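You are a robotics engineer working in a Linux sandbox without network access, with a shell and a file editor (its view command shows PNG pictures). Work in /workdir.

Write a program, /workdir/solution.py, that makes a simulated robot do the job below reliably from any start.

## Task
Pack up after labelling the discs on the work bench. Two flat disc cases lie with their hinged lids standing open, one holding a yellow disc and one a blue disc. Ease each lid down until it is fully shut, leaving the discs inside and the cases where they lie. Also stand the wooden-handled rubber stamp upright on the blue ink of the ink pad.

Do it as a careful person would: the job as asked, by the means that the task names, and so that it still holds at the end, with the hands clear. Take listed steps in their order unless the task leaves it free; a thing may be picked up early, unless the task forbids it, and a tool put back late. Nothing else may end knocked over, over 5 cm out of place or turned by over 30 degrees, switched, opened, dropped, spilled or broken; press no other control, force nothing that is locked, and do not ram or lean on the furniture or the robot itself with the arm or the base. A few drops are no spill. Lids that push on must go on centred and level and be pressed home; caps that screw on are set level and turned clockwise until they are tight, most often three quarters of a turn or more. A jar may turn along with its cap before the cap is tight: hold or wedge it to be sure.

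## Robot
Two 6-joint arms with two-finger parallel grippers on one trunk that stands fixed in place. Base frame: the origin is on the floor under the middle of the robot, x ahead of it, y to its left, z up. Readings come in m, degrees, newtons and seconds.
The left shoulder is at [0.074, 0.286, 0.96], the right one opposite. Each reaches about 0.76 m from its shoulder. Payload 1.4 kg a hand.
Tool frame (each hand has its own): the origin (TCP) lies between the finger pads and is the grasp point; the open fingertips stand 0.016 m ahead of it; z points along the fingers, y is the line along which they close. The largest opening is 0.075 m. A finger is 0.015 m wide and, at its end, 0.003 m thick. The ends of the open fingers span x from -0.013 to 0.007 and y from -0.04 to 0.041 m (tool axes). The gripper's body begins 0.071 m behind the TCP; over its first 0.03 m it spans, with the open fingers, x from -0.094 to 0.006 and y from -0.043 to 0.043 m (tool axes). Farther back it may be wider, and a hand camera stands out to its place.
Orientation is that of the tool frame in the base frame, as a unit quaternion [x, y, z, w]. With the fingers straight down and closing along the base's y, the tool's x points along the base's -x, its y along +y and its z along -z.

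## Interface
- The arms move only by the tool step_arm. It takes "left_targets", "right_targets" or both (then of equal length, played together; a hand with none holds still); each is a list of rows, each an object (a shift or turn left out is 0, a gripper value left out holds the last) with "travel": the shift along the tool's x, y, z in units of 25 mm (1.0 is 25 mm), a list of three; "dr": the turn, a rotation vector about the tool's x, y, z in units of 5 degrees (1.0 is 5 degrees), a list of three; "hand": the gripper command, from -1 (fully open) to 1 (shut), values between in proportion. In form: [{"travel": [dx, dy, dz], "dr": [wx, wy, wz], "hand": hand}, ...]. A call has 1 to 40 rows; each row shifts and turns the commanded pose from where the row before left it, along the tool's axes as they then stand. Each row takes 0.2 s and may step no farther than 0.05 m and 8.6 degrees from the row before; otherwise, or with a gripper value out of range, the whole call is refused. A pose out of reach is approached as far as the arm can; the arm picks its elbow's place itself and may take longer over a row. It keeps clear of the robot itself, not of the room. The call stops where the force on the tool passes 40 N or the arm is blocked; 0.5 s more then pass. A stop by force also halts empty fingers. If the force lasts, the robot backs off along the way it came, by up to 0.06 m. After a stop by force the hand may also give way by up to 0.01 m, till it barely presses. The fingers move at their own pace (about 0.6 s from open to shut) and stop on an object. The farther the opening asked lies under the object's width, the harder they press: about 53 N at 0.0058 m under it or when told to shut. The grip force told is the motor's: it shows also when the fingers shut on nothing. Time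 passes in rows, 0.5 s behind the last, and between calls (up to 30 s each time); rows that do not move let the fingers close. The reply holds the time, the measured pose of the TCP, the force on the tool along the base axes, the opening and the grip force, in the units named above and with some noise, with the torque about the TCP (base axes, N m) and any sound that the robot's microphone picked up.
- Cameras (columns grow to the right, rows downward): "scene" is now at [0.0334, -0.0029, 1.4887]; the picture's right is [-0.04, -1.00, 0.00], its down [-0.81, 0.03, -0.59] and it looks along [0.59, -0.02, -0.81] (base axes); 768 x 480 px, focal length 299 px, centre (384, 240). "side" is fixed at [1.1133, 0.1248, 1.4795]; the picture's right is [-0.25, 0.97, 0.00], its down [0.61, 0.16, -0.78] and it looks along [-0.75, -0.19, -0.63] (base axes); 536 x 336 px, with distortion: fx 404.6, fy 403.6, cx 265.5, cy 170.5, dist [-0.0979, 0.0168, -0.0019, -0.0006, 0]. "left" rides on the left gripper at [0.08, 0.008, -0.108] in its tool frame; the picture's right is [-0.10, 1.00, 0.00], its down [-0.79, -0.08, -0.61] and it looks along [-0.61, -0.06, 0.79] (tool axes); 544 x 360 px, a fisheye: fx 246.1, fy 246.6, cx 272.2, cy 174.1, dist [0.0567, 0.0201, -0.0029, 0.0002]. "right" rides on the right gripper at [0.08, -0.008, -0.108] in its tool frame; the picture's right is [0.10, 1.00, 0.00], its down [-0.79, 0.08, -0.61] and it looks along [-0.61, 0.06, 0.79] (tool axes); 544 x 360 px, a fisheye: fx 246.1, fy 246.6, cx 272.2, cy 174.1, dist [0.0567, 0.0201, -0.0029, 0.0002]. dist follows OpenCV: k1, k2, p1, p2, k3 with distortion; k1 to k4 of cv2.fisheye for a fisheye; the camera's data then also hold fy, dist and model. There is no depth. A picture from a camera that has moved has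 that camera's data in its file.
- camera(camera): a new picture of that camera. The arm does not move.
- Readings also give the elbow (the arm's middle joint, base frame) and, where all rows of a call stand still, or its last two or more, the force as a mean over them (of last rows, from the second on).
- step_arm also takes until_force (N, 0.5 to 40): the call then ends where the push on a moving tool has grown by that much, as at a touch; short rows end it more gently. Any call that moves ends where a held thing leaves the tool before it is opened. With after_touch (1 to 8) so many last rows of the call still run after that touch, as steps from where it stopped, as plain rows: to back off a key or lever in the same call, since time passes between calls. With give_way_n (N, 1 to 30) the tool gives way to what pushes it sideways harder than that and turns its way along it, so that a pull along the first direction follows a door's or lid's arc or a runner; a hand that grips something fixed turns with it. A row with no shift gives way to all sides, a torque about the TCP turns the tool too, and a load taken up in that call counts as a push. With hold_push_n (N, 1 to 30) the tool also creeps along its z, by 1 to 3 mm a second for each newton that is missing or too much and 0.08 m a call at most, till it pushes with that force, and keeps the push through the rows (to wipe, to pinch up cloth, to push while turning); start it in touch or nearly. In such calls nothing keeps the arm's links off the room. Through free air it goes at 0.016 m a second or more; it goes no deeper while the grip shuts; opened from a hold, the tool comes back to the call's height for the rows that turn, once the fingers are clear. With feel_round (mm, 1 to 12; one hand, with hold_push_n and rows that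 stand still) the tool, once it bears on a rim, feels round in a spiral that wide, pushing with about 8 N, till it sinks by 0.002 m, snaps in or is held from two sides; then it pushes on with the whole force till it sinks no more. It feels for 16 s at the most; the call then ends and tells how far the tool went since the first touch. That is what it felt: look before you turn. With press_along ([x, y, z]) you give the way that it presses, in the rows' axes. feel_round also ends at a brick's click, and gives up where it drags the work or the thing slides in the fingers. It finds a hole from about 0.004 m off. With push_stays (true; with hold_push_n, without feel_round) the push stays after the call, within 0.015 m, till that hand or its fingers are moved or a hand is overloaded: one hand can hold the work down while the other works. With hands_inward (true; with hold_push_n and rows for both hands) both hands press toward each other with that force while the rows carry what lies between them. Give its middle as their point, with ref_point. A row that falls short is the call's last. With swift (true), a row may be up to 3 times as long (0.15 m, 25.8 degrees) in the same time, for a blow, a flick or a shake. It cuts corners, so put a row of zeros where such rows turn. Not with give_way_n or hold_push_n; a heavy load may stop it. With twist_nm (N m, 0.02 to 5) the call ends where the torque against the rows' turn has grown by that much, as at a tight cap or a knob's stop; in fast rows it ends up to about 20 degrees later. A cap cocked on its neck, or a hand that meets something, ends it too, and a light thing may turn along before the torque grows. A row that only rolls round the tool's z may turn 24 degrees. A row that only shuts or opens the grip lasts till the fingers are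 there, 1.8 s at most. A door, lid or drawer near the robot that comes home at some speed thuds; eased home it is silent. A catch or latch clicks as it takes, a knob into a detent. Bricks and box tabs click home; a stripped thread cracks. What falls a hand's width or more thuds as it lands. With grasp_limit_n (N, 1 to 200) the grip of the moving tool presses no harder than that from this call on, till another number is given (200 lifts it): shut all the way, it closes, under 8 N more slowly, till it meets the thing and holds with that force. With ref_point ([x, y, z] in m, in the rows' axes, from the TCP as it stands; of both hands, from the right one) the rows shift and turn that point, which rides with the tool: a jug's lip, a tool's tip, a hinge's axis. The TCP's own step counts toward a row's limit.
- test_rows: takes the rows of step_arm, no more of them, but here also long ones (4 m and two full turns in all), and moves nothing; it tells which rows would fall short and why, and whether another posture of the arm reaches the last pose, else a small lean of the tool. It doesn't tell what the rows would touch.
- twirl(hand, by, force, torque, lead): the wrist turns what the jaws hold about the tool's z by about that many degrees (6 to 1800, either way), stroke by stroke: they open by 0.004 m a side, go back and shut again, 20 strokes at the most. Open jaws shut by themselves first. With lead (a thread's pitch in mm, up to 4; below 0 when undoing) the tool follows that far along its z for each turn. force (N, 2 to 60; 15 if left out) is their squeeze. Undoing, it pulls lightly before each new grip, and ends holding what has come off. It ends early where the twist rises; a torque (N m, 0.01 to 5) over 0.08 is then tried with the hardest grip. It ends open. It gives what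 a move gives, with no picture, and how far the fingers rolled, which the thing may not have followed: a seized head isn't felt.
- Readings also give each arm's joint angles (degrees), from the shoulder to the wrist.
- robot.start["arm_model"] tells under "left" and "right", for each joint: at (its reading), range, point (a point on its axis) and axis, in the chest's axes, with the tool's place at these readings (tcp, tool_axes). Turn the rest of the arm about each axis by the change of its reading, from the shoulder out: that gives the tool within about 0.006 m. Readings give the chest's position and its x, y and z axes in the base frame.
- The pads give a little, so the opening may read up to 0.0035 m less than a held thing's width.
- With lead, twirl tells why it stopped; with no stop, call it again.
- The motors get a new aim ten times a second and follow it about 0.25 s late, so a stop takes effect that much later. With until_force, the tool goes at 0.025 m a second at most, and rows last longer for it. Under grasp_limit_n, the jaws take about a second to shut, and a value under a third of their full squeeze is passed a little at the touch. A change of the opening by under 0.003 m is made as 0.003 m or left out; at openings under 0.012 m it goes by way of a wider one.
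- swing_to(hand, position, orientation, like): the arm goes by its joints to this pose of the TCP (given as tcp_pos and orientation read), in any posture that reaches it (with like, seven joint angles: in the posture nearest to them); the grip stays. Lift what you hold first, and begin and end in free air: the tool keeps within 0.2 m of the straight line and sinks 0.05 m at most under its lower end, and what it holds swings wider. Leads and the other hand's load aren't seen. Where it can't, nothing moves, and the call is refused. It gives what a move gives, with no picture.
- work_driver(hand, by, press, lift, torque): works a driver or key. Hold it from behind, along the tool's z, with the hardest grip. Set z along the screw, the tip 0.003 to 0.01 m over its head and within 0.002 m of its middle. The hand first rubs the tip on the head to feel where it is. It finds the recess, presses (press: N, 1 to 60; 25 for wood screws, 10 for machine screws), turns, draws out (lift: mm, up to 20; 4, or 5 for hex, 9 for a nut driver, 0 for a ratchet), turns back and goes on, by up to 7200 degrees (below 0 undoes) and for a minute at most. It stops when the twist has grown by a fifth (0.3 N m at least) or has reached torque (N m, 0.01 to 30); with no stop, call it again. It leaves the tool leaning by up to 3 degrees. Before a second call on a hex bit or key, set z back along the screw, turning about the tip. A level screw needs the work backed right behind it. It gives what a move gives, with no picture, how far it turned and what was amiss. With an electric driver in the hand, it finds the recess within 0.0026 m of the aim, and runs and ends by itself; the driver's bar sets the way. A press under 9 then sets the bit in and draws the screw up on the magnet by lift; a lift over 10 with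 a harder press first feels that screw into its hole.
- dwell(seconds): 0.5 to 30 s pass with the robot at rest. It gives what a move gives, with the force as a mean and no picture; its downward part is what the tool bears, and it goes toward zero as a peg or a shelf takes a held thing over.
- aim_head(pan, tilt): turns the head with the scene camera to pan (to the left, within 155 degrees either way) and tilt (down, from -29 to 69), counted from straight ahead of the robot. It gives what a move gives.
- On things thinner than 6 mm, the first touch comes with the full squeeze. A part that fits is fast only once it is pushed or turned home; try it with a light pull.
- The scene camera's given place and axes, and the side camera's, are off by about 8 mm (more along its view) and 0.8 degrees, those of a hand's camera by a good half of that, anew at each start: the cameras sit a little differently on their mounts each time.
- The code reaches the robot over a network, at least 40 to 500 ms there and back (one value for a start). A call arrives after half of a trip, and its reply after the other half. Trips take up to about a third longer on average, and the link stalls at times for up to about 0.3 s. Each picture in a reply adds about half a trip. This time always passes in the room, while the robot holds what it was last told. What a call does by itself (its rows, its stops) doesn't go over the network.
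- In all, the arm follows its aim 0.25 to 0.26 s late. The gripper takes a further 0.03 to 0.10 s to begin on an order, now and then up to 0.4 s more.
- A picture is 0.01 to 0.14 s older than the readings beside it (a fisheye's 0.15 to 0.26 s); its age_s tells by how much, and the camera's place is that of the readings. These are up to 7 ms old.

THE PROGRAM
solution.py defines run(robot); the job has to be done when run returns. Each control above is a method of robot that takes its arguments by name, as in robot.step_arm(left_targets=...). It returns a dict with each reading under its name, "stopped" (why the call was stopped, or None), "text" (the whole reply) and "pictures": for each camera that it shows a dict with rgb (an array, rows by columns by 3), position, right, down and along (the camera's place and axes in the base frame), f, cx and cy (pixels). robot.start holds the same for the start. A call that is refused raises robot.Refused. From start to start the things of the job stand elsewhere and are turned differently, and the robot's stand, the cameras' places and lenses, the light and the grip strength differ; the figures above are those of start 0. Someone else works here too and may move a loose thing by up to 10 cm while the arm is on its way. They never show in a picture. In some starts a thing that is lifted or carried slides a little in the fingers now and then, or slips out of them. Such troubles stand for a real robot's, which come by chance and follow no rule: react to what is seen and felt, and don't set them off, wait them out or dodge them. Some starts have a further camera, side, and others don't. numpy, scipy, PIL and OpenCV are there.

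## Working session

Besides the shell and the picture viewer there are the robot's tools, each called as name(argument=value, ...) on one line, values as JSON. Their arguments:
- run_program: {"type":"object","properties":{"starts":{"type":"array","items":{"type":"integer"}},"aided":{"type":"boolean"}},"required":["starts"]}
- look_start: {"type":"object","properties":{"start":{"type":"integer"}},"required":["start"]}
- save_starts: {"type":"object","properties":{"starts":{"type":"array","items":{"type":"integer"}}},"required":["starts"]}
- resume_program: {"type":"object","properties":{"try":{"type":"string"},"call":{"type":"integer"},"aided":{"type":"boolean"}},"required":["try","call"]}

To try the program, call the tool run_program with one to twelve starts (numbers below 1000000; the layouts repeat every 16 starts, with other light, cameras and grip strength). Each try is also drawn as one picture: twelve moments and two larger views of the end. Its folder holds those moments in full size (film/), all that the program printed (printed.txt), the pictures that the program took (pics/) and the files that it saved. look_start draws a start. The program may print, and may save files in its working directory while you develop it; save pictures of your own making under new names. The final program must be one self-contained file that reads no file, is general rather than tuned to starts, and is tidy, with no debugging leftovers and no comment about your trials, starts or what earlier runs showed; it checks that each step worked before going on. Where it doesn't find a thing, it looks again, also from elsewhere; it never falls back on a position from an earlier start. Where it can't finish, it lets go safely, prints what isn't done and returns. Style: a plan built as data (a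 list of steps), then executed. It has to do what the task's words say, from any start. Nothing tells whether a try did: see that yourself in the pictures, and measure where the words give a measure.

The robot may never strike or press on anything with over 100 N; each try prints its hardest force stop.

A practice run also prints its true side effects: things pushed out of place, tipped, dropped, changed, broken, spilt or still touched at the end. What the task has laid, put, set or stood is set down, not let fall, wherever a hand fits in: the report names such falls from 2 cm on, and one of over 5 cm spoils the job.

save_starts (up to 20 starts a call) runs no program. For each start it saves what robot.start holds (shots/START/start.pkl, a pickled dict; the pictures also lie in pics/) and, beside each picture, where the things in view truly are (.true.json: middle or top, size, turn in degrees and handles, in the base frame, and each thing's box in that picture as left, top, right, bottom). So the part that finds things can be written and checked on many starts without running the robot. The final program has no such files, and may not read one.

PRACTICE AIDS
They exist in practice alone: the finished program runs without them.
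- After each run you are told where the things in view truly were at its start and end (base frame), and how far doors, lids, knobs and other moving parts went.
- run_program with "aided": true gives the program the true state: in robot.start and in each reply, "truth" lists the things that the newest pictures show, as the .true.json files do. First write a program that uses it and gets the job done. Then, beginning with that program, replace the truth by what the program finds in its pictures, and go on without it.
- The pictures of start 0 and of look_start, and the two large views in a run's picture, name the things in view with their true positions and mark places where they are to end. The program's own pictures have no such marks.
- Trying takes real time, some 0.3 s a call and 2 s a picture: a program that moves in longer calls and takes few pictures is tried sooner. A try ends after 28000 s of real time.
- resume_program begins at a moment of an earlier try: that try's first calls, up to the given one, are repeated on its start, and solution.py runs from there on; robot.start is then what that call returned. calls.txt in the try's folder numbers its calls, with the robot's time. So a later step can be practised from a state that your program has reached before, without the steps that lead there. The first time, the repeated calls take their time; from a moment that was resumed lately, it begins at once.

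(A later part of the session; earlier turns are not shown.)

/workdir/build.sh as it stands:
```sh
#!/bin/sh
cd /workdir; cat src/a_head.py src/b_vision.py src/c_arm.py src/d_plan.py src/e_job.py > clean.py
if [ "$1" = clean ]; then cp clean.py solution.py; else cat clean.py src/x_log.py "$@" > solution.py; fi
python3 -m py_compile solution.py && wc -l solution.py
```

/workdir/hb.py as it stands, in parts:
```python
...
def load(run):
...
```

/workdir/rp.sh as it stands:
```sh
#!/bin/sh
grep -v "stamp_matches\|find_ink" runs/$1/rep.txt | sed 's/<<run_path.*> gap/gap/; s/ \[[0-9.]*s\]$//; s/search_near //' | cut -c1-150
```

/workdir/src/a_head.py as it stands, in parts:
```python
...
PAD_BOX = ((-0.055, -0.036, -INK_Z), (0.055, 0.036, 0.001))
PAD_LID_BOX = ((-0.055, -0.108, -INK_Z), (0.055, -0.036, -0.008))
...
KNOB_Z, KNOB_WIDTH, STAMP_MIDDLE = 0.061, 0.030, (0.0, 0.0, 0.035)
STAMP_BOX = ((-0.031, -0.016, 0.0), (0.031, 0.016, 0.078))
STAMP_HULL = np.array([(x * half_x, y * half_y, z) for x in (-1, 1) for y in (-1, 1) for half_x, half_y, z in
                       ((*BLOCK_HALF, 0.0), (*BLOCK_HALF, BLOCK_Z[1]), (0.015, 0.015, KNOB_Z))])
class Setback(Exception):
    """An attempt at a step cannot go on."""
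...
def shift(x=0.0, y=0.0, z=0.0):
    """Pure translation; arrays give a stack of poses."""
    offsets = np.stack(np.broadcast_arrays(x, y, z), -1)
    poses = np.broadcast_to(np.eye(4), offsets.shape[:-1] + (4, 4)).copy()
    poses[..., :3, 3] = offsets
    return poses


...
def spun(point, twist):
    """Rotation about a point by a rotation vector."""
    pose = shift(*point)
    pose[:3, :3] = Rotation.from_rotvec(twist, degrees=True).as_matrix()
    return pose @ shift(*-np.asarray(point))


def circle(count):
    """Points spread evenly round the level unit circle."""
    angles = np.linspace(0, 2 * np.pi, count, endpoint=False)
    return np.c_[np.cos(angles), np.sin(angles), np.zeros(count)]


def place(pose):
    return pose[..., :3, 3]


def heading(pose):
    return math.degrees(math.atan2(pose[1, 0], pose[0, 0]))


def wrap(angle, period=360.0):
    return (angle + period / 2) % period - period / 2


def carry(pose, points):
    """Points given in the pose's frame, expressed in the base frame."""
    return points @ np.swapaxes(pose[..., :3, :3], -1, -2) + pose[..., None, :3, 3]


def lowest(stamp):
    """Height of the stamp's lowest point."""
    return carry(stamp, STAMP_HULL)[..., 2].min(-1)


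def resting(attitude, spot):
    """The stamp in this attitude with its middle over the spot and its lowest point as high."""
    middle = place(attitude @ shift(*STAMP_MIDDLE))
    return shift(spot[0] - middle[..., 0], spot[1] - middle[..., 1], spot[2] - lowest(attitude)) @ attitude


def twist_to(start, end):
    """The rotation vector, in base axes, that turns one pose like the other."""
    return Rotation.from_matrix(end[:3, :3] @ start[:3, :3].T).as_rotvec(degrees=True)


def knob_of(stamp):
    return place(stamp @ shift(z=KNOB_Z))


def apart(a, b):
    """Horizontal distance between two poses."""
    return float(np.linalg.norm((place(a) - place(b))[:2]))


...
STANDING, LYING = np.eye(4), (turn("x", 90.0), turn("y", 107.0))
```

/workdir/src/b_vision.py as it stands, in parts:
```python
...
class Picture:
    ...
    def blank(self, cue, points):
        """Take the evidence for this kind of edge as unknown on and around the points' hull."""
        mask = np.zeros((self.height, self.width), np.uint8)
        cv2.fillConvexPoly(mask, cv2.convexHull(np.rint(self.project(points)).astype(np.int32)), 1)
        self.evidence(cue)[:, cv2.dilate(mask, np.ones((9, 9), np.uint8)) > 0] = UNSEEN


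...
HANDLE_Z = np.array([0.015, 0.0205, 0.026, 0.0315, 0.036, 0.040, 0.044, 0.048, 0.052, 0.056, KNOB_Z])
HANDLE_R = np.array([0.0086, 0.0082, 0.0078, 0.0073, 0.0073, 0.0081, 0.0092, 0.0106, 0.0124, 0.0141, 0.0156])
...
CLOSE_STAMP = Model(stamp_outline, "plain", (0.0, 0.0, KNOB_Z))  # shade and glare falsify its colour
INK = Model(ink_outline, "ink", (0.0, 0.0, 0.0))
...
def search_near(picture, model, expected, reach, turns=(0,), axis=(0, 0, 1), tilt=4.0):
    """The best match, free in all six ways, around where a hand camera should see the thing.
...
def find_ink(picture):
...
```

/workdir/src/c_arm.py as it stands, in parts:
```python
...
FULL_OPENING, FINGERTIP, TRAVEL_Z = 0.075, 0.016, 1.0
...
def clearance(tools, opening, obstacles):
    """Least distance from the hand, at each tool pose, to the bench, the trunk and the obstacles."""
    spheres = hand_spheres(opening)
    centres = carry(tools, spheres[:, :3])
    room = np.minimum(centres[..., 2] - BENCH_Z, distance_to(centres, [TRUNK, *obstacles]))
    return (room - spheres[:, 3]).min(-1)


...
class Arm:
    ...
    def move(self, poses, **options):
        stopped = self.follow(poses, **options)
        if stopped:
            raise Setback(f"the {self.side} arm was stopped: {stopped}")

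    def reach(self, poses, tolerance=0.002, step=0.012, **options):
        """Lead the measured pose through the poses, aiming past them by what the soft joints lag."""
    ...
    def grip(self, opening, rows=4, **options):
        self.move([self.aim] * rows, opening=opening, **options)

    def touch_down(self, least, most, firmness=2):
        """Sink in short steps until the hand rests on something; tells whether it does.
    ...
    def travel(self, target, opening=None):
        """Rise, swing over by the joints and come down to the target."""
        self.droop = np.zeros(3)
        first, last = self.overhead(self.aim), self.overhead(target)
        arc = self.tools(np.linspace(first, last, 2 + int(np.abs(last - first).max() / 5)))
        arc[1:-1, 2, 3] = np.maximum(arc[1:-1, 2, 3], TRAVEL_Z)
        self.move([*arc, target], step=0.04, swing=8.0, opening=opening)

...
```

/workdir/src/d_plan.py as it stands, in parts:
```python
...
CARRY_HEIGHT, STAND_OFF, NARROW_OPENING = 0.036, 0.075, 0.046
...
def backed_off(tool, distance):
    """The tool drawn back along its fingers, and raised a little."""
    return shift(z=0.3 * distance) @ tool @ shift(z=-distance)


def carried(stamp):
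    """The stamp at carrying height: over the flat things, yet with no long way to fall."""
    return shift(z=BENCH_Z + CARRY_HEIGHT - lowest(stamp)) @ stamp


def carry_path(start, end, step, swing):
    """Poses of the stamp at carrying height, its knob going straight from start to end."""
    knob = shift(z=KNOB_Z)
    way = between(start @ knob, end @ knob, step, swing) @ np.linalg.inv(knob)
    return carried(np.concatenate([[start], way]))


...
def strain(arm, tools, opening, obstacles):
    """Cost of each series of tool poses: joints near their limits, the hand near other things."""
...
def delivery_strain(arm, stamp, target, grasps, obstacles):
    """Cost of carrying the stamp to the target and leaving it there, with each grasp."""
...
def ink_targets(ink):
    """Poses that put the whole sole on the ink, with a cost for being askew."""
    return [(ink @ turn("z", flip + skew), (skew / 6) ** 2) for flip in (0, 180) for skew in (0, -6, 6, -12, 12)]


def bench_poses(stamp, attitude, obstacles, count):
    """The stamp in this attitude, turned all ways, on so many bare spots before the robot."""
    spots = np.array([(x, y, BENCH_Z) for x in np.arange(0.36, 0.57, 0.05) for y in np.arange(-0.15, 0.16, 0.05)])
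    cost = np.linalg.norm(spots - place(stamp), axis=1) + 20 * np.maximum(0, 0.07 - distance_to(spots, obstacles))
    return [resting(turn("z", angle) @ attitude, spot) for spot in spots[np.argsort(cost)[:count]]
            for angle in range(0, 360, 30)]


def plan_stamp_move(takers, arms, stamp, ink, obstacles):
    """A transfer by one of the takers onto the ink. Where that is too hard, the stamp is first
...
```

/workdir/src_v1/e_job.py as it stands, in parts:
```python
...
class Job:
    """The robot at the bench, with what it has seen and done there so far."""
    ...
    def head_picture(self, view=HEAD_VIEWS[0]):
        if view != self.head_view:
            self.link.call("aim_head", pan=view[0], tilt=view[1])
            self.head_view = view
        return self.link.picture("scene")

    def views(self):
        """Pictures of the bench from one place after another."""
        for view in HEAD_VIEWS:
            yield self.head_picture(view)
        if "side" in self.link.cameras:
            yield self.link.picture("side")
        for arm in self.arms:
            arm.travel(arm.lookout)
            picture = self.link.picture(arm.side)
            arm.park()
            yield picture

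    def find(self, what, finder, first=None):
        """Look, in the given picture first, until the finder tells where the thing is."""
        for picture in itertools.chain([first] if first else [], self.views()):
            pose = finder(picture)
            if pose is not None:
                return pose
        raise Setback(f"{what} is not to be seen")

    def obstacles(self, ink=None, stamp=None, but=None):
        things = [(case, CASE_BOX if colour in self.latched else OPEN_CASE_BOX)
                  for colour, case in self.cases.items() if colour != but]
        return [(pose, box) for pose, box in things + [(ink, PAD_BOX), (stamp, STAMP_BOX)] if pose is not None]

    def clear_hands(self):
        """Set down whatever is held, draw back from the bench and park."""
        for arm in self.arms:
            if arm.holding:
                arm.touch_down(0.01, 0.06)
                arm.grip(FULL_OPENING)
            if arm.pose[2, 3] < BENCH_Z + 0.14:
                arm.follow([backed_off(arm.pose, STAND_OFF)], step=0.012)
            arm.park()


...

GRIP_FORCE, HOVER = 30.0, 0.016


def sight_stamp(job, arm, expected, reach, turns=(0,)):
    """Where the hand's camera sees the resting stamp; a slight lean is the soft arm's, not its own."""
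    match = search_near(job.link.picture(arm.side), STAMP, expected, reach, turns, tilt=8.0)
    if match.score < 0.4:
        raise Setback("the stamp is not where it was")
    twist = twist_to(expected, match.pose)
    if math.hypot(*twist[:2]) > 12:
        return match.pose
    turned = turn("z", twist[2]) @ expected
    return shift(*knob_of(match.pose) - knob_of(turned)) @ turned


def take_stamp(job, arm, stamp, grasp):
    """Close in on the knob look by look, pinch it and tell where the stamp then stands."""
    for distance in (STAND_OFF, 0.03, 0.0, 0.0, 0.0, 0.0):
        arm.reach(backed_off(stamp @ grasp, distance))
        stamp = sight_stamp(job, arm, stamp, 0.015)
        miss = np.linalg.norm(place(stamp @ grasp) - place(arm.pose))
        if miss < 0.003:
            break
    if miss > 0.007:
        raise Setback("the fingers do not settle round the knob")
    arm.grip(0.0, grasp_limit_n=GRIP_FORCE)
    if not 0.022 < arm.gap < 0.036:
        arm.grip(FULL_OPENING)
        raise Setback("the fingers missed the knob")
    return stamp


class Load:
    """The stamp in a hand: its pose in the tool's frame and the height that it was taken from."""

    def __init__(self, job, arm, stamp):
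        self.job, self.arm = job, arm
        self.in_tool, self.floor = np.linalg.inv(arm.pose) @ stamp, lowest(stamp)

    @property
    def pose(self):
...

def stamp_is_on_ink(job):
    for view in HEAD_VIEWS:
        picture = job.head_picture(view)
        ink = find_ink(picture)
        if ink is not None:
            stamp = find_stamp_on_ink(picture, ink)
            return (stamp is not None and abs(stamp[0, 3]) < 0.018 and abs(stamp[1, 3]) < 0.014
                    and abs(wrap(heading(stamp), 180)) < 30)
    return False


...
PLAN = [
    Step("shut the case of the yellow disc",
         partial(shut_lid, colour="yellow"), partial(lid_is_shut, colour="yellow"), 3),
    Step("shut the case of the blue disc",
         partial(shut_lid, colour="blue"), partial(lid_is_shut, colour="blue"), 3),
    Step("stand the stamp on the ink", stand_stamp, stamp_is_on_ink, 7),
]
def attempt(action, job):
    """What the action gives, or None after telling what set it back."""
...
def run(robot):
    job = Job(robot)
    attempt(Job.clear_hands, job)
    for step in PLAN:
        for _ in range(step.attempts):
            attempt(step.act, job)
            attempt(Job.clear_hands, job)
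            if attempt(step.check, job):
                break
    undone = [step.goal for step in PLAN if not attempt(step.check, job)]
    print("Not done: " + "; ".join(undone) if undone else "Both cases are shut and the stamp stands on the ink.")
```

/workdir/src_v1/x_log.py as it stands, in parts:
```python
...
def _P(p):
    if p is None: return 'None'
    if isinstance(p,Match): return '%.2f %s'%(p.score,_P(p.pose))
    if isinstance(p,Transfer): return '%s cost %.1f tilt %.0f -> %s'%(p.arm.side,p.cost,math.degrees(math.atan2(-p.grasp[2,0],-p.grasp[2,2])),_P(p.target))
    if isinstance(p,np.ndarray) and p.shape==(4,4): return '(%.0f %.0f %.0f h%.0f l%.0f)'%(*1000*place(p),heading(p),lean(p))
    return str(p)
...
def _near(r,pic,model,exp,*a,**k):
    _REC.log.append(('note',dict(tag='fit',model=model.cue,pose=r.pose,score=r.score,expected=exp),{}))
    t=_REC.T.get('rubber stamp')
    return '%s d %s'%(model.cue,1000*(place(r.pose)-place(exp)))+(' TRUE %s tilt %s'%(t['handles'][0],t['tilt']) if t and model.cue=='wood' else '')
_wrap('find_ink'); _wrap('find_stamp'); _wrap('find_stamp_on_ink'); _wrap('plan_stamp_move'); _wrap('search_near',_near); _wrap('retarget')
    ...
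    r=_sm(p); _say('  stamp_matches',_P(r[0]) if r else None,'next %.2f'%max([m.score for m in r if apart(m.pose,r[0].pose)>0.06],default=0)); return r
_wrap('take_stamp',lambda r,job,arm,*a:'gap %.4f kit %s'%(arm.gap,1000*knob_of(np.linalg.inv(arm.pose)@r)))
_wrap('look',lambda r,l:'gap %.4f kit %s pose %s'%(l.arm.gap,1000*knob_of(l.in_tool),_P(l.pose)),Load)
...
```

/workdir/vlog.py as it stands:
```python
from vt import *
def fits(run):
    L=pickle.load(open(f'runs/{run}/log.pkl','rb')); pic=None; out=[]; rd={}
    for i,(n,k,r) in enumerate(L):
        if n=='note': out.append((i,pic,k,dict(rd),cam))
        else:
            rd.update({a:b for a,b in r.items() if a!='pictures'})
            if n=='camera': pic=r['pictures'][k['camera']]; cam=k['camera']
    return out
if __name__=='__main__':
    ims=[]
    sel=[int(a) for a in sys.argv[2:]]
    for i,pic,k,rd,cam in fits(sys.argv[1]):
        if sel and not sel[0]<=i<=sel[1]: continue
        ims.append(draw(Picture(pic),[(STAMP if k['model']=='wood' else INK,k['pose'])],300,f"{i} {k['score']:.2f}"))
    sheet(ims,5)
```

```bash
cd /workdir && python3 - <<'E'
def sub(s,a,b):
    assert a in s, a
    return s.replace(a,b)
p='src/e_job.py'; s=open(p).read()
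s=sub(s,'''            picture = self.link.picture(arm.side)
''','''            picture = arm.picture()
''')
s=sub(s,'''        return [(pose, box) for pose, box in things + [(ink, PAD_BOX), (stamp, STAMP_BOX)] if pose is not None]
''','''        things += [(ink, PAD_BOX), (ink, PAD_LID_BOX), (stamp, STAMP_BOX)]
        return [(pose, box) for pose, box in things if pose is not None]
''')
s=sub(s,'''            if arm.holding:
                arm.touch_down(0.01, 0.06)
                arm.grip(FULL_OPENING)
''','''            if arm.holding:
                arm.touch_down(0.01, 0.06)
            if 0.004 < arm.gap < KNOB_WIDTH + 0.005:
                arm.grip(NARROW_OPENING)
''')
a=s.index('GRIP_FORCE, HOVER'); b=s.index('def stamp_is_on_ink')
s=s[:a]+'''GRIP_FORCE, HOVER = 30.0, 0.016


def sight_stamp(arm, expected, reach, turns=(0,)):
    """Where the hand's camera sees the resting stamp; a slight lean is the soft arm's, not its own."""
    match = search_near(arm.picture(), CLOSE_STAMP, expected, reach, turns, tilt=8.0)
    if match.score < 0.46 or np.linalg.norm(knob_of(match.pose) - knob_of(expected)) > 0.05:
        raise Setback("the stamp is not where it was")
    lean = twist_to(expected, match.pose) * (1, 1, 0)
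    if np.linalg.norm(arm.droop - lean) > 14:
        return match.pose
    arm.droop = arm.droop - lean
    return spun(place(arm.pose), -lean) @ match.pose


def take_stamp(arm, stamp, grasp, opening):
    """Close in on the stamp look by look, pinch it and tell where it then is."""
    for distance in (STAND_OFF, 0.03, 0.0, 0.0, 0.0, 0.0):
        arm.reach([backed_off(stamp @ grasp, distance)], opening=opening)
        stamp = sight_stamp(arm, stamp, 0.015)
        miss = np.linalg.norm(place(stamp @ grasp) - place(arm.pose))
        if miss < 0.0035:
            break
    if miss > 0.007:
        raise Setback("the fingers do not settle round the stamp")
    arm.grip(0.0, grasp_limit_n=GRIP_FORCE)
    if not arm.holding:
        raise Setback("the fingers missed the stamp")
    return stamp


class Load:
    """The stamp in a hand, with its pose in the tool's frame."""

    def __init__(self, arm, stamp):
        self.arm, self.in_tool = arm, np.linalg.inv(arm.pose) @ stamp

    @property
    def pose(self):
        return self.arm.pose @ self.in_tool

    @property
    def grasp(self):
        return np.linalg.inv(self.in_tool)

    def look(self):
        """A picture from the hand, in which the stamp is measured anew: it may have slid."""
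        picture = self.arm.picture()
        if not self.arm.holding:
            raise Setback("the stamp slipped out of the fingers")
        match = search_near(picture, CLOSE_STAMP, self.pose, 0.012, (-24, -12, 0, 12, 24), self.arm.pose[:3, 1], 8.0)
        if match.score > 0.46:
            self.in_tool = np.linalg.inv(self.arm.pose) @ match.pose
        return picture

    def carry_to(self, target):
        self.arm.reach([carried(self.pose) @ self.grasp], tolerance=0.004, step=0.008)
        self.look()
        self.arm.reach(carry_path(self.pose, target, 0.008, 3.0) @ self.grasp, tolerance=0.004)

    def nudge_to(self, wanted, obstacles):
        """Correct the stamp's place, and as much of its attitude as the arm and the room allow."""
        stamp, arm = self.pose, self.arm
        for share in (1.0, 0.6, 0.3, 0.0):
            change = shift(*place(wanted) - place(stamp)) @ spun(place(stamp), share * twist_to(stamp, wanted))
            if np.isfinite(strain(arm, (shift(z=-HOVER) @ change @ arm.pose)[None, None], KNOB_WIDTH, obstacles)[0]):
                break
        arm.move([change @ arm.aim] * 2, step=0.008, swing=3.0)

    def set_down(self, target):
        height = lowest(self.pose) - lowest(target)
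        if not self.arm.touch_down(height - 0.008, height + 0.03):
            raise Setback("the stamp found nothing to rest on")
        self.arm.grip(FULL_OPENING)


def sight_ink(picture, expected, stamp):
    """Where the hand's camera sees the ink past the held stamp, or None."""
    handle = np.concatenate([circle(8) * radius + (0, 0, z) for z, radius in zip(HANDLE_Z, HANDLE_R)])
    for part in (STAMP_HULL[STAMP_HULL[:, 2] < KNOB_Z], handle):
        picture.blank(INK.cue, carry(stamp, part))
    match = search_near(picture, INK, expected, 0.03, (-6, 0, 6))
    return match.pose if match.score > 0.42 else None


def retarget(load, ink, obstacles):
    """The easiest pose on the ink for the grasp in hand, else one on a bare spot of the bench."""
    spots = [(pose, 100.0) for pose in bench_poses(load.pose, STANDING, obstacles, 6)]
    cost, target = min(((extra + delivery_strain(load.arm, load.pose, pose, load.grasp[None], obstacles)[0], pose)
                        for pose, extra in ink_targets(ink) + spots), key=lambda option: option[0])
    if not np.isfinite(cost):
        raise Setback("the stamp cannot be taken anywhere with this grasp")
    return target


def deliver(job, load, target, ink):
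    """Carry the stamp to the target, follow the ink if it is moved, centre the stamp and set it down.

    The target and the ink are as the head sees them, the aim is the target as the hand sees it.
    """
    aim = target
    load.carry_to(aim)
    for _ in range(7):
        on_ink = np.linalg.inv(ink) @ target if apart(target, ink) < 0.01 else None
        seen = None if on_ink is None else find_ink(job.head_picture())
        if seen is not None and (apart(seen, ink) > 0.015 or abs(wrap(heading(seen) - heading(ink), 180)) > 8):
            ink = seen
            aim = target = retarget(load, ink, job.obstacles(ink))
            load.carry_to(aim)
            continue
        picture = load.look()
        close = None if on_ink is None else sight_ink(picture, aim @ np.linalg.inv(on_ink), load.pose)
        aim = aim if close is None else close @ on_ink
        if apart(load.pose, aim) < (0.01 if close is None else 0.003) and np.linalg.norm(twist_to(load.pose, aim)) < 6:
            break
        load.nudge_to(shift(z=HOVER) @ aim, job.obstacles(ink))
    load.set_down(aim)


def stand_stamp(job):
    """Take the stamp and stand it on the ink, or set it down on the way there."""
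    picture = job.head_picture()
    ink = job.find("the ink", find_ink, picture)
    obstacles = job.obstacles(ink)
    found = job.find("the stamp", partial(find_stamp, things=obstacles), picture)
    arm, grasp, _, _ = plan_stamp_move(job.arms, job.arms, found, ink, obstacles)
    arm.travel(backed_off(found @ grasp, STAND_OFF), opening=FULL_OPENING)
    arm.reach([arm.aim], tolerance=0.005)

    stamp = sight_stamp(arm, found, 0.035, (-24, -16, -8, 0, 8, 16, 24))
    found = resting(stamp, np.r_[place(found @ shift(*STAMP_MIDDLE))[:2], lowest(found)])
    _, grasp, target, _ = plan_stamp_move([arm], job.arms, found, ink, obstacles)
    if np.linalg.norm(twist_to(arm.aim, stamp @ grasp)) > 25:
        arm.travel(backed_off(stamp @ grasp, STAND_OFF))
        stamp = sight_stamp(arm, stamp, 0.035)
    opening = max((FULL_OPENING, 0.06, NARROW_OPENING),
                  key=lambda width: min(0.012, round(clearance(found @ grasp, width, obstacles), 3)))
    deliver(job, Load(arm, take_stamp(arm, stamp, grasp, opening)), target, ink)


'''+s[b:]
s=sub(s,'''    def clear_hands(self):''','''    def check_cameras(self):
        """Let each hand's camera see the open fingers against the bench."""
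        for arm in self.arms:
            arm.picture()

    def clear_hands(self):''')
s=sub(s,'''    attempt(Job.clear_hands, job)
    for step in PLAN:''','''    attempt(Job.check_cameras, job)
    attempt(Job.clear_hands, job)
    for step in PLAN:''')
s=sub(s,"stamp_is_on_ink, 7)","stamp_is_on_ink, 12)")
open(p,'w').write(s)
p='src/x_log.py'; s=open(p).read()
s=s.replace("lambda r,job,arm,*a:'gap","lambda r,arm,*a:'droop %s gap").replace("%(arm.gap,1000*knob_of(np.linalg.inv(arm.pose)@r))","%(arm.droop,arm.gap,1000*knob_of(np.linalg.inv(arm.pose)@r))")
s=s.replace("model.cue=='wood'","model.cue=='plain'").replace("1000*(place(r.pose)-place(exp))","1000*(place(r.pose@shift(*model.middle))-place(exp@shift(*model.middle)))")
s=s.replace("    if p is None: return 'None'","    if p is None: return 'None'\n    if isinstance(p,Picture): return ''")
s=s.replace("tilt %.0f -> %s'%(p.arm.side,p.cost,","%stilt %.0f -> %s'%(p.arm.side,p.cost,'BLOCK ' if p.grasp[2,3]<0.03 else '',")
open(p,'w').write(s)
E
sed -i "s/k\['model'\]=='wood'/k['model']!='ink'/" vlog.py; ./build.sh
```

```text
1287 solution.py
```

run_program(starts=[25,27,29], aided=true)

```text
start 25: the program ran to its end; ended at 184 s after 90 calls; force stops 0; side effects: none; picture: runs/015_start25/film.png
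truly, at the start (base frame, m): mix disc case lid middle [0.5, -0.297, 0.833], turned to 100.0 degrees (shut 0.0, open 170.0); backup disc case lid middle [0.5, 0.053, 0.833], turned to 100.0 degrees (shut 0.0, open 170.0); rubber stamp middle [0.394, 0.007, 0.799], turned 120.0 degrees; ink pad top [0.683, -0.052, 0.774], turned 73.0 degrees; backup disc case middle [0.5, 0.122, 0.764], turned -180.0 degrees; backup disc middle [0.5, 0.13, 0.765], turned -180.0 degrees; mix disc case middle [0.5, -0.228, 0.764], turned -180.0 degrees; mix disc middle [0.5, -0.22, 0.765], turned -180.0 degrees
truly, at the end (base frame, m): mix disc case lid middle [0.5, -0.222, 0.77], turned to -0.0 degrees (shut 0.0, open 170.0); backup disc case lid middle [0.5, 0.129, 0.77], turned to -0.0 degrees (shut 0.0, open 170.0); rubber stamp middle [0.692, -0.052, 0.813], turned 68.0 degrees; ink pad top [0.686, -0.051, 0.774], turned 73.0 degrees; mix disc case middle [0.5, -0.228, 0.764], turned -180.0 degrees; track sheet middle [0.58, 0.39, 0.76], turned -86.0 degrees; mix disc middle [0.5, -0.22, 0.765], turned -180.0 degrees
truly, parts that move: mix disc case lid turns from 0 (shut) to 170 (open) degrees: 100 at the start, -0 to 100 on the way, -0 at the end; backup disc case lid turns from 0 (shut) to 170 (open) degrees: 100 at the start, -0 to 100 on the way, -0 at the end; desk fan vanes turns from 0 (shut) to 180 (open) degrees: -0 at the start, -0 to -0 on the way, -0 at the end; desk fan speed dial turns from 0 (shut) to 120 (open) degrees: 0 at the start, 0 to 0 on the way, 0 at the end; kitchen scale tare button slides from 0 (shut) to 2 (open) mm: -0 at the start, -0 to -0 on the way, -0 at the end; spray bottle trigger turns from 0 (shut) to 20 (open) degrees: -0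 at the start, -0 to -0 on the way, -0 at the end
Both cases are shut and the stamp stands on the ink.

start 27: the program ran to its end; ended at 179 s after 85 calls; force stops 0; side effects: none; picture: runs/015_start27/film.png
truly, at the start (base frame, m): mix disc case lid middle [0.5, -0.247, 0.833], turned to 100.0 degrees (shut 0.0, open 170.0); backup disc case lid middle [0.5, 0.103, 0.833], turned to 100.0 degrees (shut 0.0, open 170.0); rubber stamp middle [0.284, -0.008, 0.799], turned -99.0 degrees; ink pad top [0.66, -0.081, 0.774], turned -48.0 degrees; backup disc case middle [0.5, 0.172, 0.764], turned -180.0 degrees; backup disc middle [0.5, 0.18, 0.765], turned -180.0 degrees; mix disc middle [0.5, -0.17, 0.765], turned -180.0 degrees; mix disc case middle [0.5, -0.178, 0.764], turned -180.0 degrees
truly, at the end (base frame, m): mix disc case lid middle [0.5, -0.172, 0.77], turned to -0.0 degrees (shut 0.0, open 170.0); backup disc case lid middle [0.5, 0.178, 0.77], turned to -0.0 degrees (shut 0.0, open 170.0); rubber stamp middle [0.663, -0.079, 0.813], turned 131.0 degrees; ink pad top [0.661, -0.081, 0.774], turned -48.0 degrees; track sheet middle [0.58, 0.44, 0.76], turned -86.0 degrees; mix disc case middle [0.5, -0.178, 0.764], turned -180.0 degrees
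truly, parts that move: mix disc case lid turns from 0 (shut) to 170 (open) degrees: 100 at the start, -0 to 100 on the way, -0 at the end; backup disc case lid turns from 0 (shut) to 170 (open) degrees: 100 at the start, -0 to 100 on the way, -0 at the end; desk fan vanes turns from 0 (shut) to 180 (open) degrees: -0 at the start, -0 to -0 on the way, -0 at the end; desk fan speed dial turns from 0 (shut) to 120 (open) degrees: 0 at the start, 0 to 0 on the way, 0 at the end; kitchen scale tare button slides from 0 (shut) to 2 (open) mm: -0 at the start, -0 to -0 on the way, -0 at the end; spray bottle trigger turns from 0 (shut) to 20 (open) degrees: -0 at the start, -0 to -0 on the way, -0 at the end
Both cases are shut and the stamp stands on the ink.

start 29: the program ran to its end; ended at 138 s after 66 calls; force stops 0; side effects: none; picture: runs/015_start29/film.png
truly, at the start (base frame, m): mix disc case lid middle [0.55, -0.297, 0.833], turned to 100.0 degrees (shut 0.0, open 170.0); backup disc case lid middle [0.55, 0.053, 0.833], turned to 100.0 degrees (shut 0.0, open 170.0); rubber stamp middle [0.363, -0.058, 0.799], turned -168.0 degrees; ink pad top [0.637, -0.025, 0.774], turned 106.0 degrees; backup disc case middle [0.55, 0.122, 0.764], turned -180.0 degrees; backup disc middle [0.55, 0.13, 0.765], turned -180.0 degrees; ink pad middle [0.602, -0.035, 0.768], turned 106.0 degrees
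truly, at the end (base frame, m): mix disc case lid middle [0.55, -0.221, 0.77], turned to -0.0 degrees (shut 0.0, open 170.0); backup disc case lid middle [0.55, 0.128, 0.77], turned to -0.0 degrees (shut 0.0, open 170.0); rubber stamp middle [0.642, -0.025, 0.813], turned 106.0 degrees; ink pad top [0.637, -0.025, 0.774], turned 106.0 degrees
truly, parts that move: mix disc case lid turns from 0 (shut) to 170 (open) degrees: 100 at the start, -0 to 100 on the way, -0 at the end; backup disc case lid turns from 0 (shut) to 170 (open) degrees: 100 at the start, -0 to 100 on the way, -0 at the end; desk fan vanes turns from 0 (shut) to 180 (open) degrees: -0 at the start, -0 to -0 on the way, -0 at the end; desk fan speed dial turns from 0 (shut) to 120 (open) degrees: 0 at the start, 0 to 0 on the way, 0 at the end; spray bottle trigger turns from 0 (shut) to 20 (open) degrees: -0 at the start, -0 to -0 on the way, -0 at the end; kitchen scale tare button slides from 0 (shut) to 2 (open) mm: -0 at the start, -0 to -0 on the way, -0 at the end
Both cases are shut and the stamp stands on the ink.
```

```bash
cd /workdir && for s in 25 27 29; do ./rp.sh 015_start$s | tail -n +6| grep -v "look"; echo; done
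```

```text
   75 #27 plan_stamp_move right cost 0.5 tilt 60 -> (686 -48 774 h73 l0) 
   88 #31 0.55 (384 14 763 h121 l5) plain d [-8.8  0.6  2.3] TRUE [0.394, 0.007, 0.821] tilt 0
   88 #31 plan_stamp_move right cost 0.5 tilt 60 -> (686 -48 774 h73 l0) 
   95 #37 0.58 (392 6 759 h121 l1) plain d [ 1.1 -1.3 -0. ] TRUE [0.394, 0.007, 0.821] tilt 0
   99 #41 0.62 (389 6 761 h120 l0) plain d [-1.7  0.9  1.8] TRUE [0.394, 0.007, 0.821] tilt 0
  101 #44 0.60 (390 9 761 h122 l2) plain d [-0.2  0.6 -0.2] TRUE [0.394, 0.007, 0.821] tilt 0
  106 #45 take_stamp (389 7 761 h122 l0) droop [-5.  -1.9  0. ] gap 0.0297 kit [-1.2  1.3 -2.8]
  109 #49 0.58 (389 6 796 h124 l1) plain d [ 0.4 -1.   0.4] TRUE [0.394, 0.007, 0.855] tilt 2
  120 #54 0.59 (689 -49 795 h70 l2) plain d [ 0.7 -0.4 -0.8] TRUE [0.687, -0.048, 0.856] tilt 2
  120 #55 0.45 (680 -61 776 h-107 l1) ink d [ -6.  -12.7   1.6]
  124 #59 0.58 (679 -62 778 h73 l2) plain d [-0.7  0.7  0.3] TRUE [0.679, -0.057, 0.838] tilt 4
  124 #60 0.52 (684 -55 774 h-108 l3) ink d [ 4.   6.5 -1.6]
  128 #64 0.57 (684 -58 788 h75 l3) plain d [-0.6 -0.5 -0.2] TRUE [0.683, -0.056, 0.848] tilt 3
  128 #65 0.45 (683 -52 774 h-108 l3) ink d [-1.   2.7 -0.3]
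  132 #69 0.55 (687 -51 805 h72 l3) plain d [-0.2 -0.1  0.1] TRUE [0.687, -0.048, 0.867] tilt 4
  132 #70 0.43 (685 -53 772 h-106 l2) ink d [ 2.2 -1.5 -1.8]
  137 #74 0.57 (685 -49 791 h74 l2) plain d [-0.1 -0.3 -0.3] TRUE [0.685, -0.043, 0.852] tilt 6
  137 #75 0.44 (683 -58 774 h-108 l2) ink d [-2.9 -4.6  2.1]
  141 #79 0.58 (682 -56 777 h70 l3) plain d [ 1.1  0.8 -0. ] TRUE [0.682, -0.05, 0.838] tilt 6
  141 #80 0.51 (686 -55 773 h-109 l3) ink d [ 3.2  3.2 -0.8]
  145 #84 0.58 (681 -58 780 h73 l3) plain d [-0.7 -0.6  0.6] TRUE [0.681, -0.052, 0.84] tilt 5
  145 #85 0.50 (685 -55 774 h-109 l3) ink d [-0.7  0.3  1. ]
  169 #102 touch_down True [15.4 53.4] lag [ 2.   2.1 13. ]
  180 #106 find_stamp_on_ink (-1 8 -0 h-8 l0) 
  180 #109 find_stamp_on_ink (-1 8 0 h-8 l0) 

   72 #26 plan_stamp_move right cost 0.7 tilt 60 -> (668 -75 774 h-48 l0) 
   87 #30 0.61 (287 4 756 h83 l4) plain d [-9.   5.2 -3.8] TRUE [0.284, -0.008, 0.821] tilt 0
   87 #30 plan_stamp_move right cost 0.9 tilt 57 -> (668 -75 774 h-48 l0) 
   93 #36 0.63 (280 1 758 h83 l1) plain d [ 1.5 -0.1  0.2] TRUE [0.284, -0.008, 0.821] tilt 0
  100 #42 0.58 (282 4 759 h82 l1) plain d [0.7 3.1 2.7] TRUE [0.284, -0.008, 0.821] tilt 0
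  104 #46 0.60 (282 6 761 h82 l1) plain d [-1.5  4.   2.4] TRUE [0.284, -0.008, 0.821] tilt 0
  110 #52 0.57 (282 6 762 h82 l0) plain d [ 0.7 -0.3  0.2] TRUE [0.284, -0.008, 0.821] tilt 0
  114 #53 take_stamp (281 6 762 h82 l0) droop [-2.1  4.5  0. ] gap 0.0290 kit [-2.2  2.2 -3.5]
  118 #57 0.55 (283 8 796 h81 l3) plain d [ 2.9 -0.2 -0.1] TRUE [0.287, -0.006, 0.856] tilt 1
  132 #63 0.57 (662 -86 803 h-46 l13) plain d [-1.1  1.4  1.9] TRUE [0.672, -0.079, 0.853] tilt 10
  132 #64 0.54 (658 -83 782 h133 l4) ink d [-10.6  -7.9   7.6]
  137 #68 0.58 (659 -86 787 h-48 l6) plain d [-0.4 -0.2  0.3] TRUE [0.666, -0.086, 0.836] tilt 3
  137 #69 0.53 (653 -81 785 h131 l5) ink d [-4.7  2.1  3. ]
  141 #73 0.60 (650 -84 793 h-49 l6) plain d [ 0.2  0.3 -0.1] TRUE [0.659, -0.088, 0.843] tilt 4
  141 #74 0.52 (653 -80 784 h131 l5) ink d [ 0.3  1.3 -0.6]
  145 #78 0.59 (651 -81 798 h-48 l5) plain d [0.4 0.1 0.8] TRUE [0.659, -0.085, 0.847] tilt 4
  145 #79 0.52 (652 -79 786 h134 l7) ink d [-1.9  0.9  1.8]
  164 #92 touch_down True [ 4.7 42.7] lag [ 0.8  0.3 10.3]
  175 #96 find_stamp_on_ink (-3 -6 -0 h5 l0) 
  175 #99 find_stamp_on_ink (-3 -6 0 h-176 l0) 

   69 #27 plan_stamp_move right cost 0.0 tilt 48 -> (632 -32 774 h-74 l0) 
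   82 #31 0.61 (369 -52 757 h14 l3) plain d [ 6.3 10.1 -3.3] TRUE [0.363, -0.058, 0.821] tilt 0
   82 #31 plan_stamp_move right cost 0.0 tilt 48 -> (632 -32 774 h-74 l0) 
   86 #35 0.55 (361 -54 756 h15 l0) plain d [-1.8 -1.5 -0.2] TRUE [0.363, -0.058, 0.821] tilt 0
   91 #41 0.59 (361 -48 757 h14 l3) plain d [-0.3  1.5  0.5] TRUE [0.363, -0.058, 0.821] tilt 0
   95 #45 0.58 (362 -51 758 h12 l0) plain d [0.8 0.7 1.3] TRUE [0.363, -0.058, 0.821] tilt 0
   99 #46 take_stamp (362 -51 758 h12 l1) droop [-0.7  2.3  0. ] gap 0.0293 kit [-6.2 -4.2 -5.9]
  102 #50 0.60 (360 -49 798 h16 l3) plain d [-4.1 -1.   1.7] TRUE [0.36, -0.058, 0.861] tilt 2
  113 #57 0.61 (628 -37 794 h-74 l4) plain d [-1.1 -0.3  0.5] TRUE [0.632, -0.04, 0.851] tilt 5
  113 #58 0.57 (640 -20 774 h-74 l3) ink d [ 8.  12.9 -0. ]
  117 #62 0.60 (639 -22 791 h-75 l5) plain d [4.7 1.2 1. ] TRUE [0.641, -0.027, 0.846] tilt 2
  117 #63 0.60 (640 -19 775 h-74 l2) ink d [-0.1  0.4  1. ]
  120 #67 0.63 (642 -19 780 h-73 l5) plain d [-4.2 -1.4 -1. ] TRUE [0.639, -0.026, 0.835] tilt 2
  120 #68 0.61 (641 -17 777 h-74 l2) ink d [1.5 1.9 1.9]
  124 #70 touch_down True [-5.8 32.2] lag [ 0.4 -2.8 -4.3]
  134 #74 find_stamp_on_ink (2 5 -0 h1 l0) 
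  134 #77 find_stamp_on_ink (2 6 0 h180 l0) 
```

```bash
cd /workdir && ls && wc -l src/* && cat build.sh && cat src/a_head.py
```

```text
B.pkl
M.pkl
R.pkl
__pycache__
b1.py
b2.py
b3.py
build.sh
c1.py
clean.py
crops.py
data.py
exlib.py
fing.py
fing2.py
geo.py
hb.pkl
hb.py
hb2.py
hb3.py
hb4.py
kin.py
mont.py
pics
rp.sh
runs
shots
showlog.py
solution.py
src
src_v1
start0
summ.py
t_kin.py
t_lie.py
t_plan.py
t_plan2.py
v0.py
v1.py
v10.py
v11.py
v12.py
v13.py
v14.py
v15.py
v16.py
v17.py
v2.py
v3.py
v4.py
v5.py
v6.py
v7.py
v8.py
v9.py
vlog.py
vt.py
  145 src/a_head.py
    3 src/b_stub.py
  449 src/b_vision.py
  202 src/c_arm.py
  148 src/d_plan.py
   54 src/e_aided.py
   19 src/e_exp.py
  288 src/e_job.py
   55 src/x_log.py
 1363 total
#!/bin/sh
cd /workdir; cat src/a_head.py src/b_vision.py src/c_arm.py src/d_plan.py src/e_job.py > clean.py
if [ "$1" = clean ]; then cp clean.py solution.py; else cat clean.py src/x_log.py "$@" > solution.py; fi
python3 -m py_compile solution.py && wc -l solution.py
"""Shut the two disc cases and stand the rubber stamp on the ink of the ink pad.

Poses are 4 x 4 matrices in the base frame; lengths are in metres, angles in degrees.
Things are found by fitting their outlines to pictures: roughly with the head camera, then
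closely with the camera of the hand that works on them.
"""
import itertools
import math
from collections import namedtuple
from functools import partial

import cv2
import numpy as np
from scipy.spatial.transform import Rotation

BENCH_Z = 0.76
WORK_AREA = ((0.20, 0.84), (-0.42, 0.42))

# A case's frame lies on the bench under the middle of its disc, y pointing away from the hinge.
DISC_RADIUS, DISC_Z = 0.060, 0.005
CASE_BOX = ((-0.0625, -0.079, 0.0), (0.0625, 0.063, 0.012))
OPEN_CASE_BOX = ((-0.0625, -0.095, 0.0), (0.0625, 0.063, 0.14))
HINGE_Y, HINGE_Z, LID_LENGTH, LID_OPEN = -0.066, 0.010, 0.129, 100.0

# The ink's frame lies in the middle of the ink, x along its long side, y away from the pad's lid.
INK_HALF, INK_Z = (0.052, 0.0312), 0.014
PAD_BOX = ((-0.055, -0.036, -INK_Z), (0.055, 0.036, 0.001))
PAD_LID_BOX = ((-0.055, -0.108, -INK_Z), (0.055, -0.036, -0.008))

# The stamp's frame lies in the middle of its sole, x along the block, z up the handle.
BLOCK_HALF, BLOCK_Z = (0.031, 0.015), (0.004, 0.015)
KNOB_Z, KNOB_WIDTH, STAMP_MIDDLE = 0.061, 0.030, (0.0, 0.0, 0.035)
STAMP_BOX = ((-0.031, -0.016, 0.0), (0.031, 0.016, 0.078))
STAMP_HULL = np.array([(x * half_x, y * half_y, z) for x in (-1, 1) for y in (-1, 1) for half_x, half_y, z in
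                       ((*BLOCK_HALF, 0.0), (*BLOCK_HALF, BLOCK_Z[1]), (0.015, 0.015, KNOB_Z))])


class Setback(Exception):
    """An attempt at a step cannot go on."""


# ---------------------------------------------------------------- geometry

def shift(x=0.0, y=0.0, z=0.0):
    """Pure translation; arrays give a stack of poses."""
    offsets = np.stack(np.broadcast_arrays(x, y, z), -1)
    poses = np.broadcast_to(np.eye(4), offsets.shape[:-1] + (4, 4)).copy()
    poses[..., :3, 3] = offsets
    return poses


def turn(axis, angle):
    """Pure rotation about the axis "x", "y" or "z"; an array gives a stack of poses."""
    angle = np.radians(angle)
    i, j = {"x": (1, 2), "y": (2, 0), "z": (0, 1)}[axis]
    poses = np.broadcast_to(np.eye(4), angle.shape + (4, 4)).copy()
    poses[..., i, i] = poses[..., j, j] = np.cos(angle)
    poses[..., j, i], poses[..., i, j] = np.sin(angle), -np.sin(angle)
    return poses


def spun(point, twist):
    """Rotation about a point by a rotation vector."""
    pose = shift(*point)
    pose[:3, :3] = Rotation.from_rotvec(twist, degrees=True).as_matrix()
    return pose @ shift(*-np.asarray(point))


def circle(count):
    """Points spread evenly round the level unit circle."""
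    angles = np.linspace(0, 2 * np.pi, count, endpoint=False)
    return np.c_[np.cos(angles), np.sin(angles), np.zeros(count)]


def place(pose):
    return pose[..., :3, 3]


def heading(pose):
    return math.degrees(math.atan2(pose[1, 0], pose[0, 0]))


def wrap(angle, period=360.0):
    return (angle + period / 2) % period - period / 2


def carry(pose, points):
    """Points given in the pose's frame, expressed in the base frame."""
    return points @ np.swapaxes(pose[..., :3, :3], -1, -2) + pose[..., None, :3, 3]


def lowest(stamp):
    """Height of the stamp's lowest point."""
    return carry(stamp, STAMP_HULL)[..., 2].min(-1)


def resting(attitude, spot):
    """The stamp in this attitude with its middle over the spot and its lowest point as high."""
    middle = place(attitude @ shift(*STAMP_MIDDLE))
    return shift(spot[0] - middle[..., 0], spot[1] - middle[..., 1], spot[2] - lowest(attitude)) @ attitude


def twist_to(start, end):
    """The rotation vector, in base axes, that turns one pose like the other."""
    return Rotation.from_matrix(end[:3, :3] @ start[:3, :3].T).as_rotvec(degrees=True)


def knob_of(stamp):
    return place(stamp @ shift(z=KNOB_Z))


def apart(a, b):
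    """Horizontal distance between two poses."""
    return float(np.linalg.norm((place(a) - place(b))[:2]))


def between(start, end, step, swing):
    """Poses that lead straight from start to end in steps of at most that length and angle."""
    twist = Rotation.from_matrix(start[:3, :3].T @ end[:3, :3]).as_rotvec()
    way = place(end) - place(start)
    count = max(1, math.ceil(max(np.linalg.norm(way) / step,
                                 np.degrees(np.linalg.norm(twist)) / swing) - 1e-6))
    share = np.arange(1, count + 1)[:, None] / count
    poses = shift(*(place(start) + share * way).T)
    poses[:, :3, :3] = start[:3, :3] @ Rotation.from_rotvec(share * twist).as_matrix()
    return poses


def distance_to(points, obstacles):
    """Distance from each point to the nearest of the (pose, box) obstacles."""
    distance = np.full(points.shape[:-1], np.inf)
    for pose, (low, high) in obstacles:
        local = (points - place(pose)) @ pose[:3, :3]
        distance = np.minimum(distance, np.linalg.norm(local - np.clip(local, low, high), axis=-1))
    return distance


def pointing(azimuth, tilt):
    """Tool orientation: jaws level, fingers tilted from straight down toward the azimuth."""
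    return turn("z", azimuth) @ turn("y", 180.0 - np.asarray(tilt, float))


STANDING, LYING = np.eye(4), (turn("x", 90.0), turn("y", 107.0))
```

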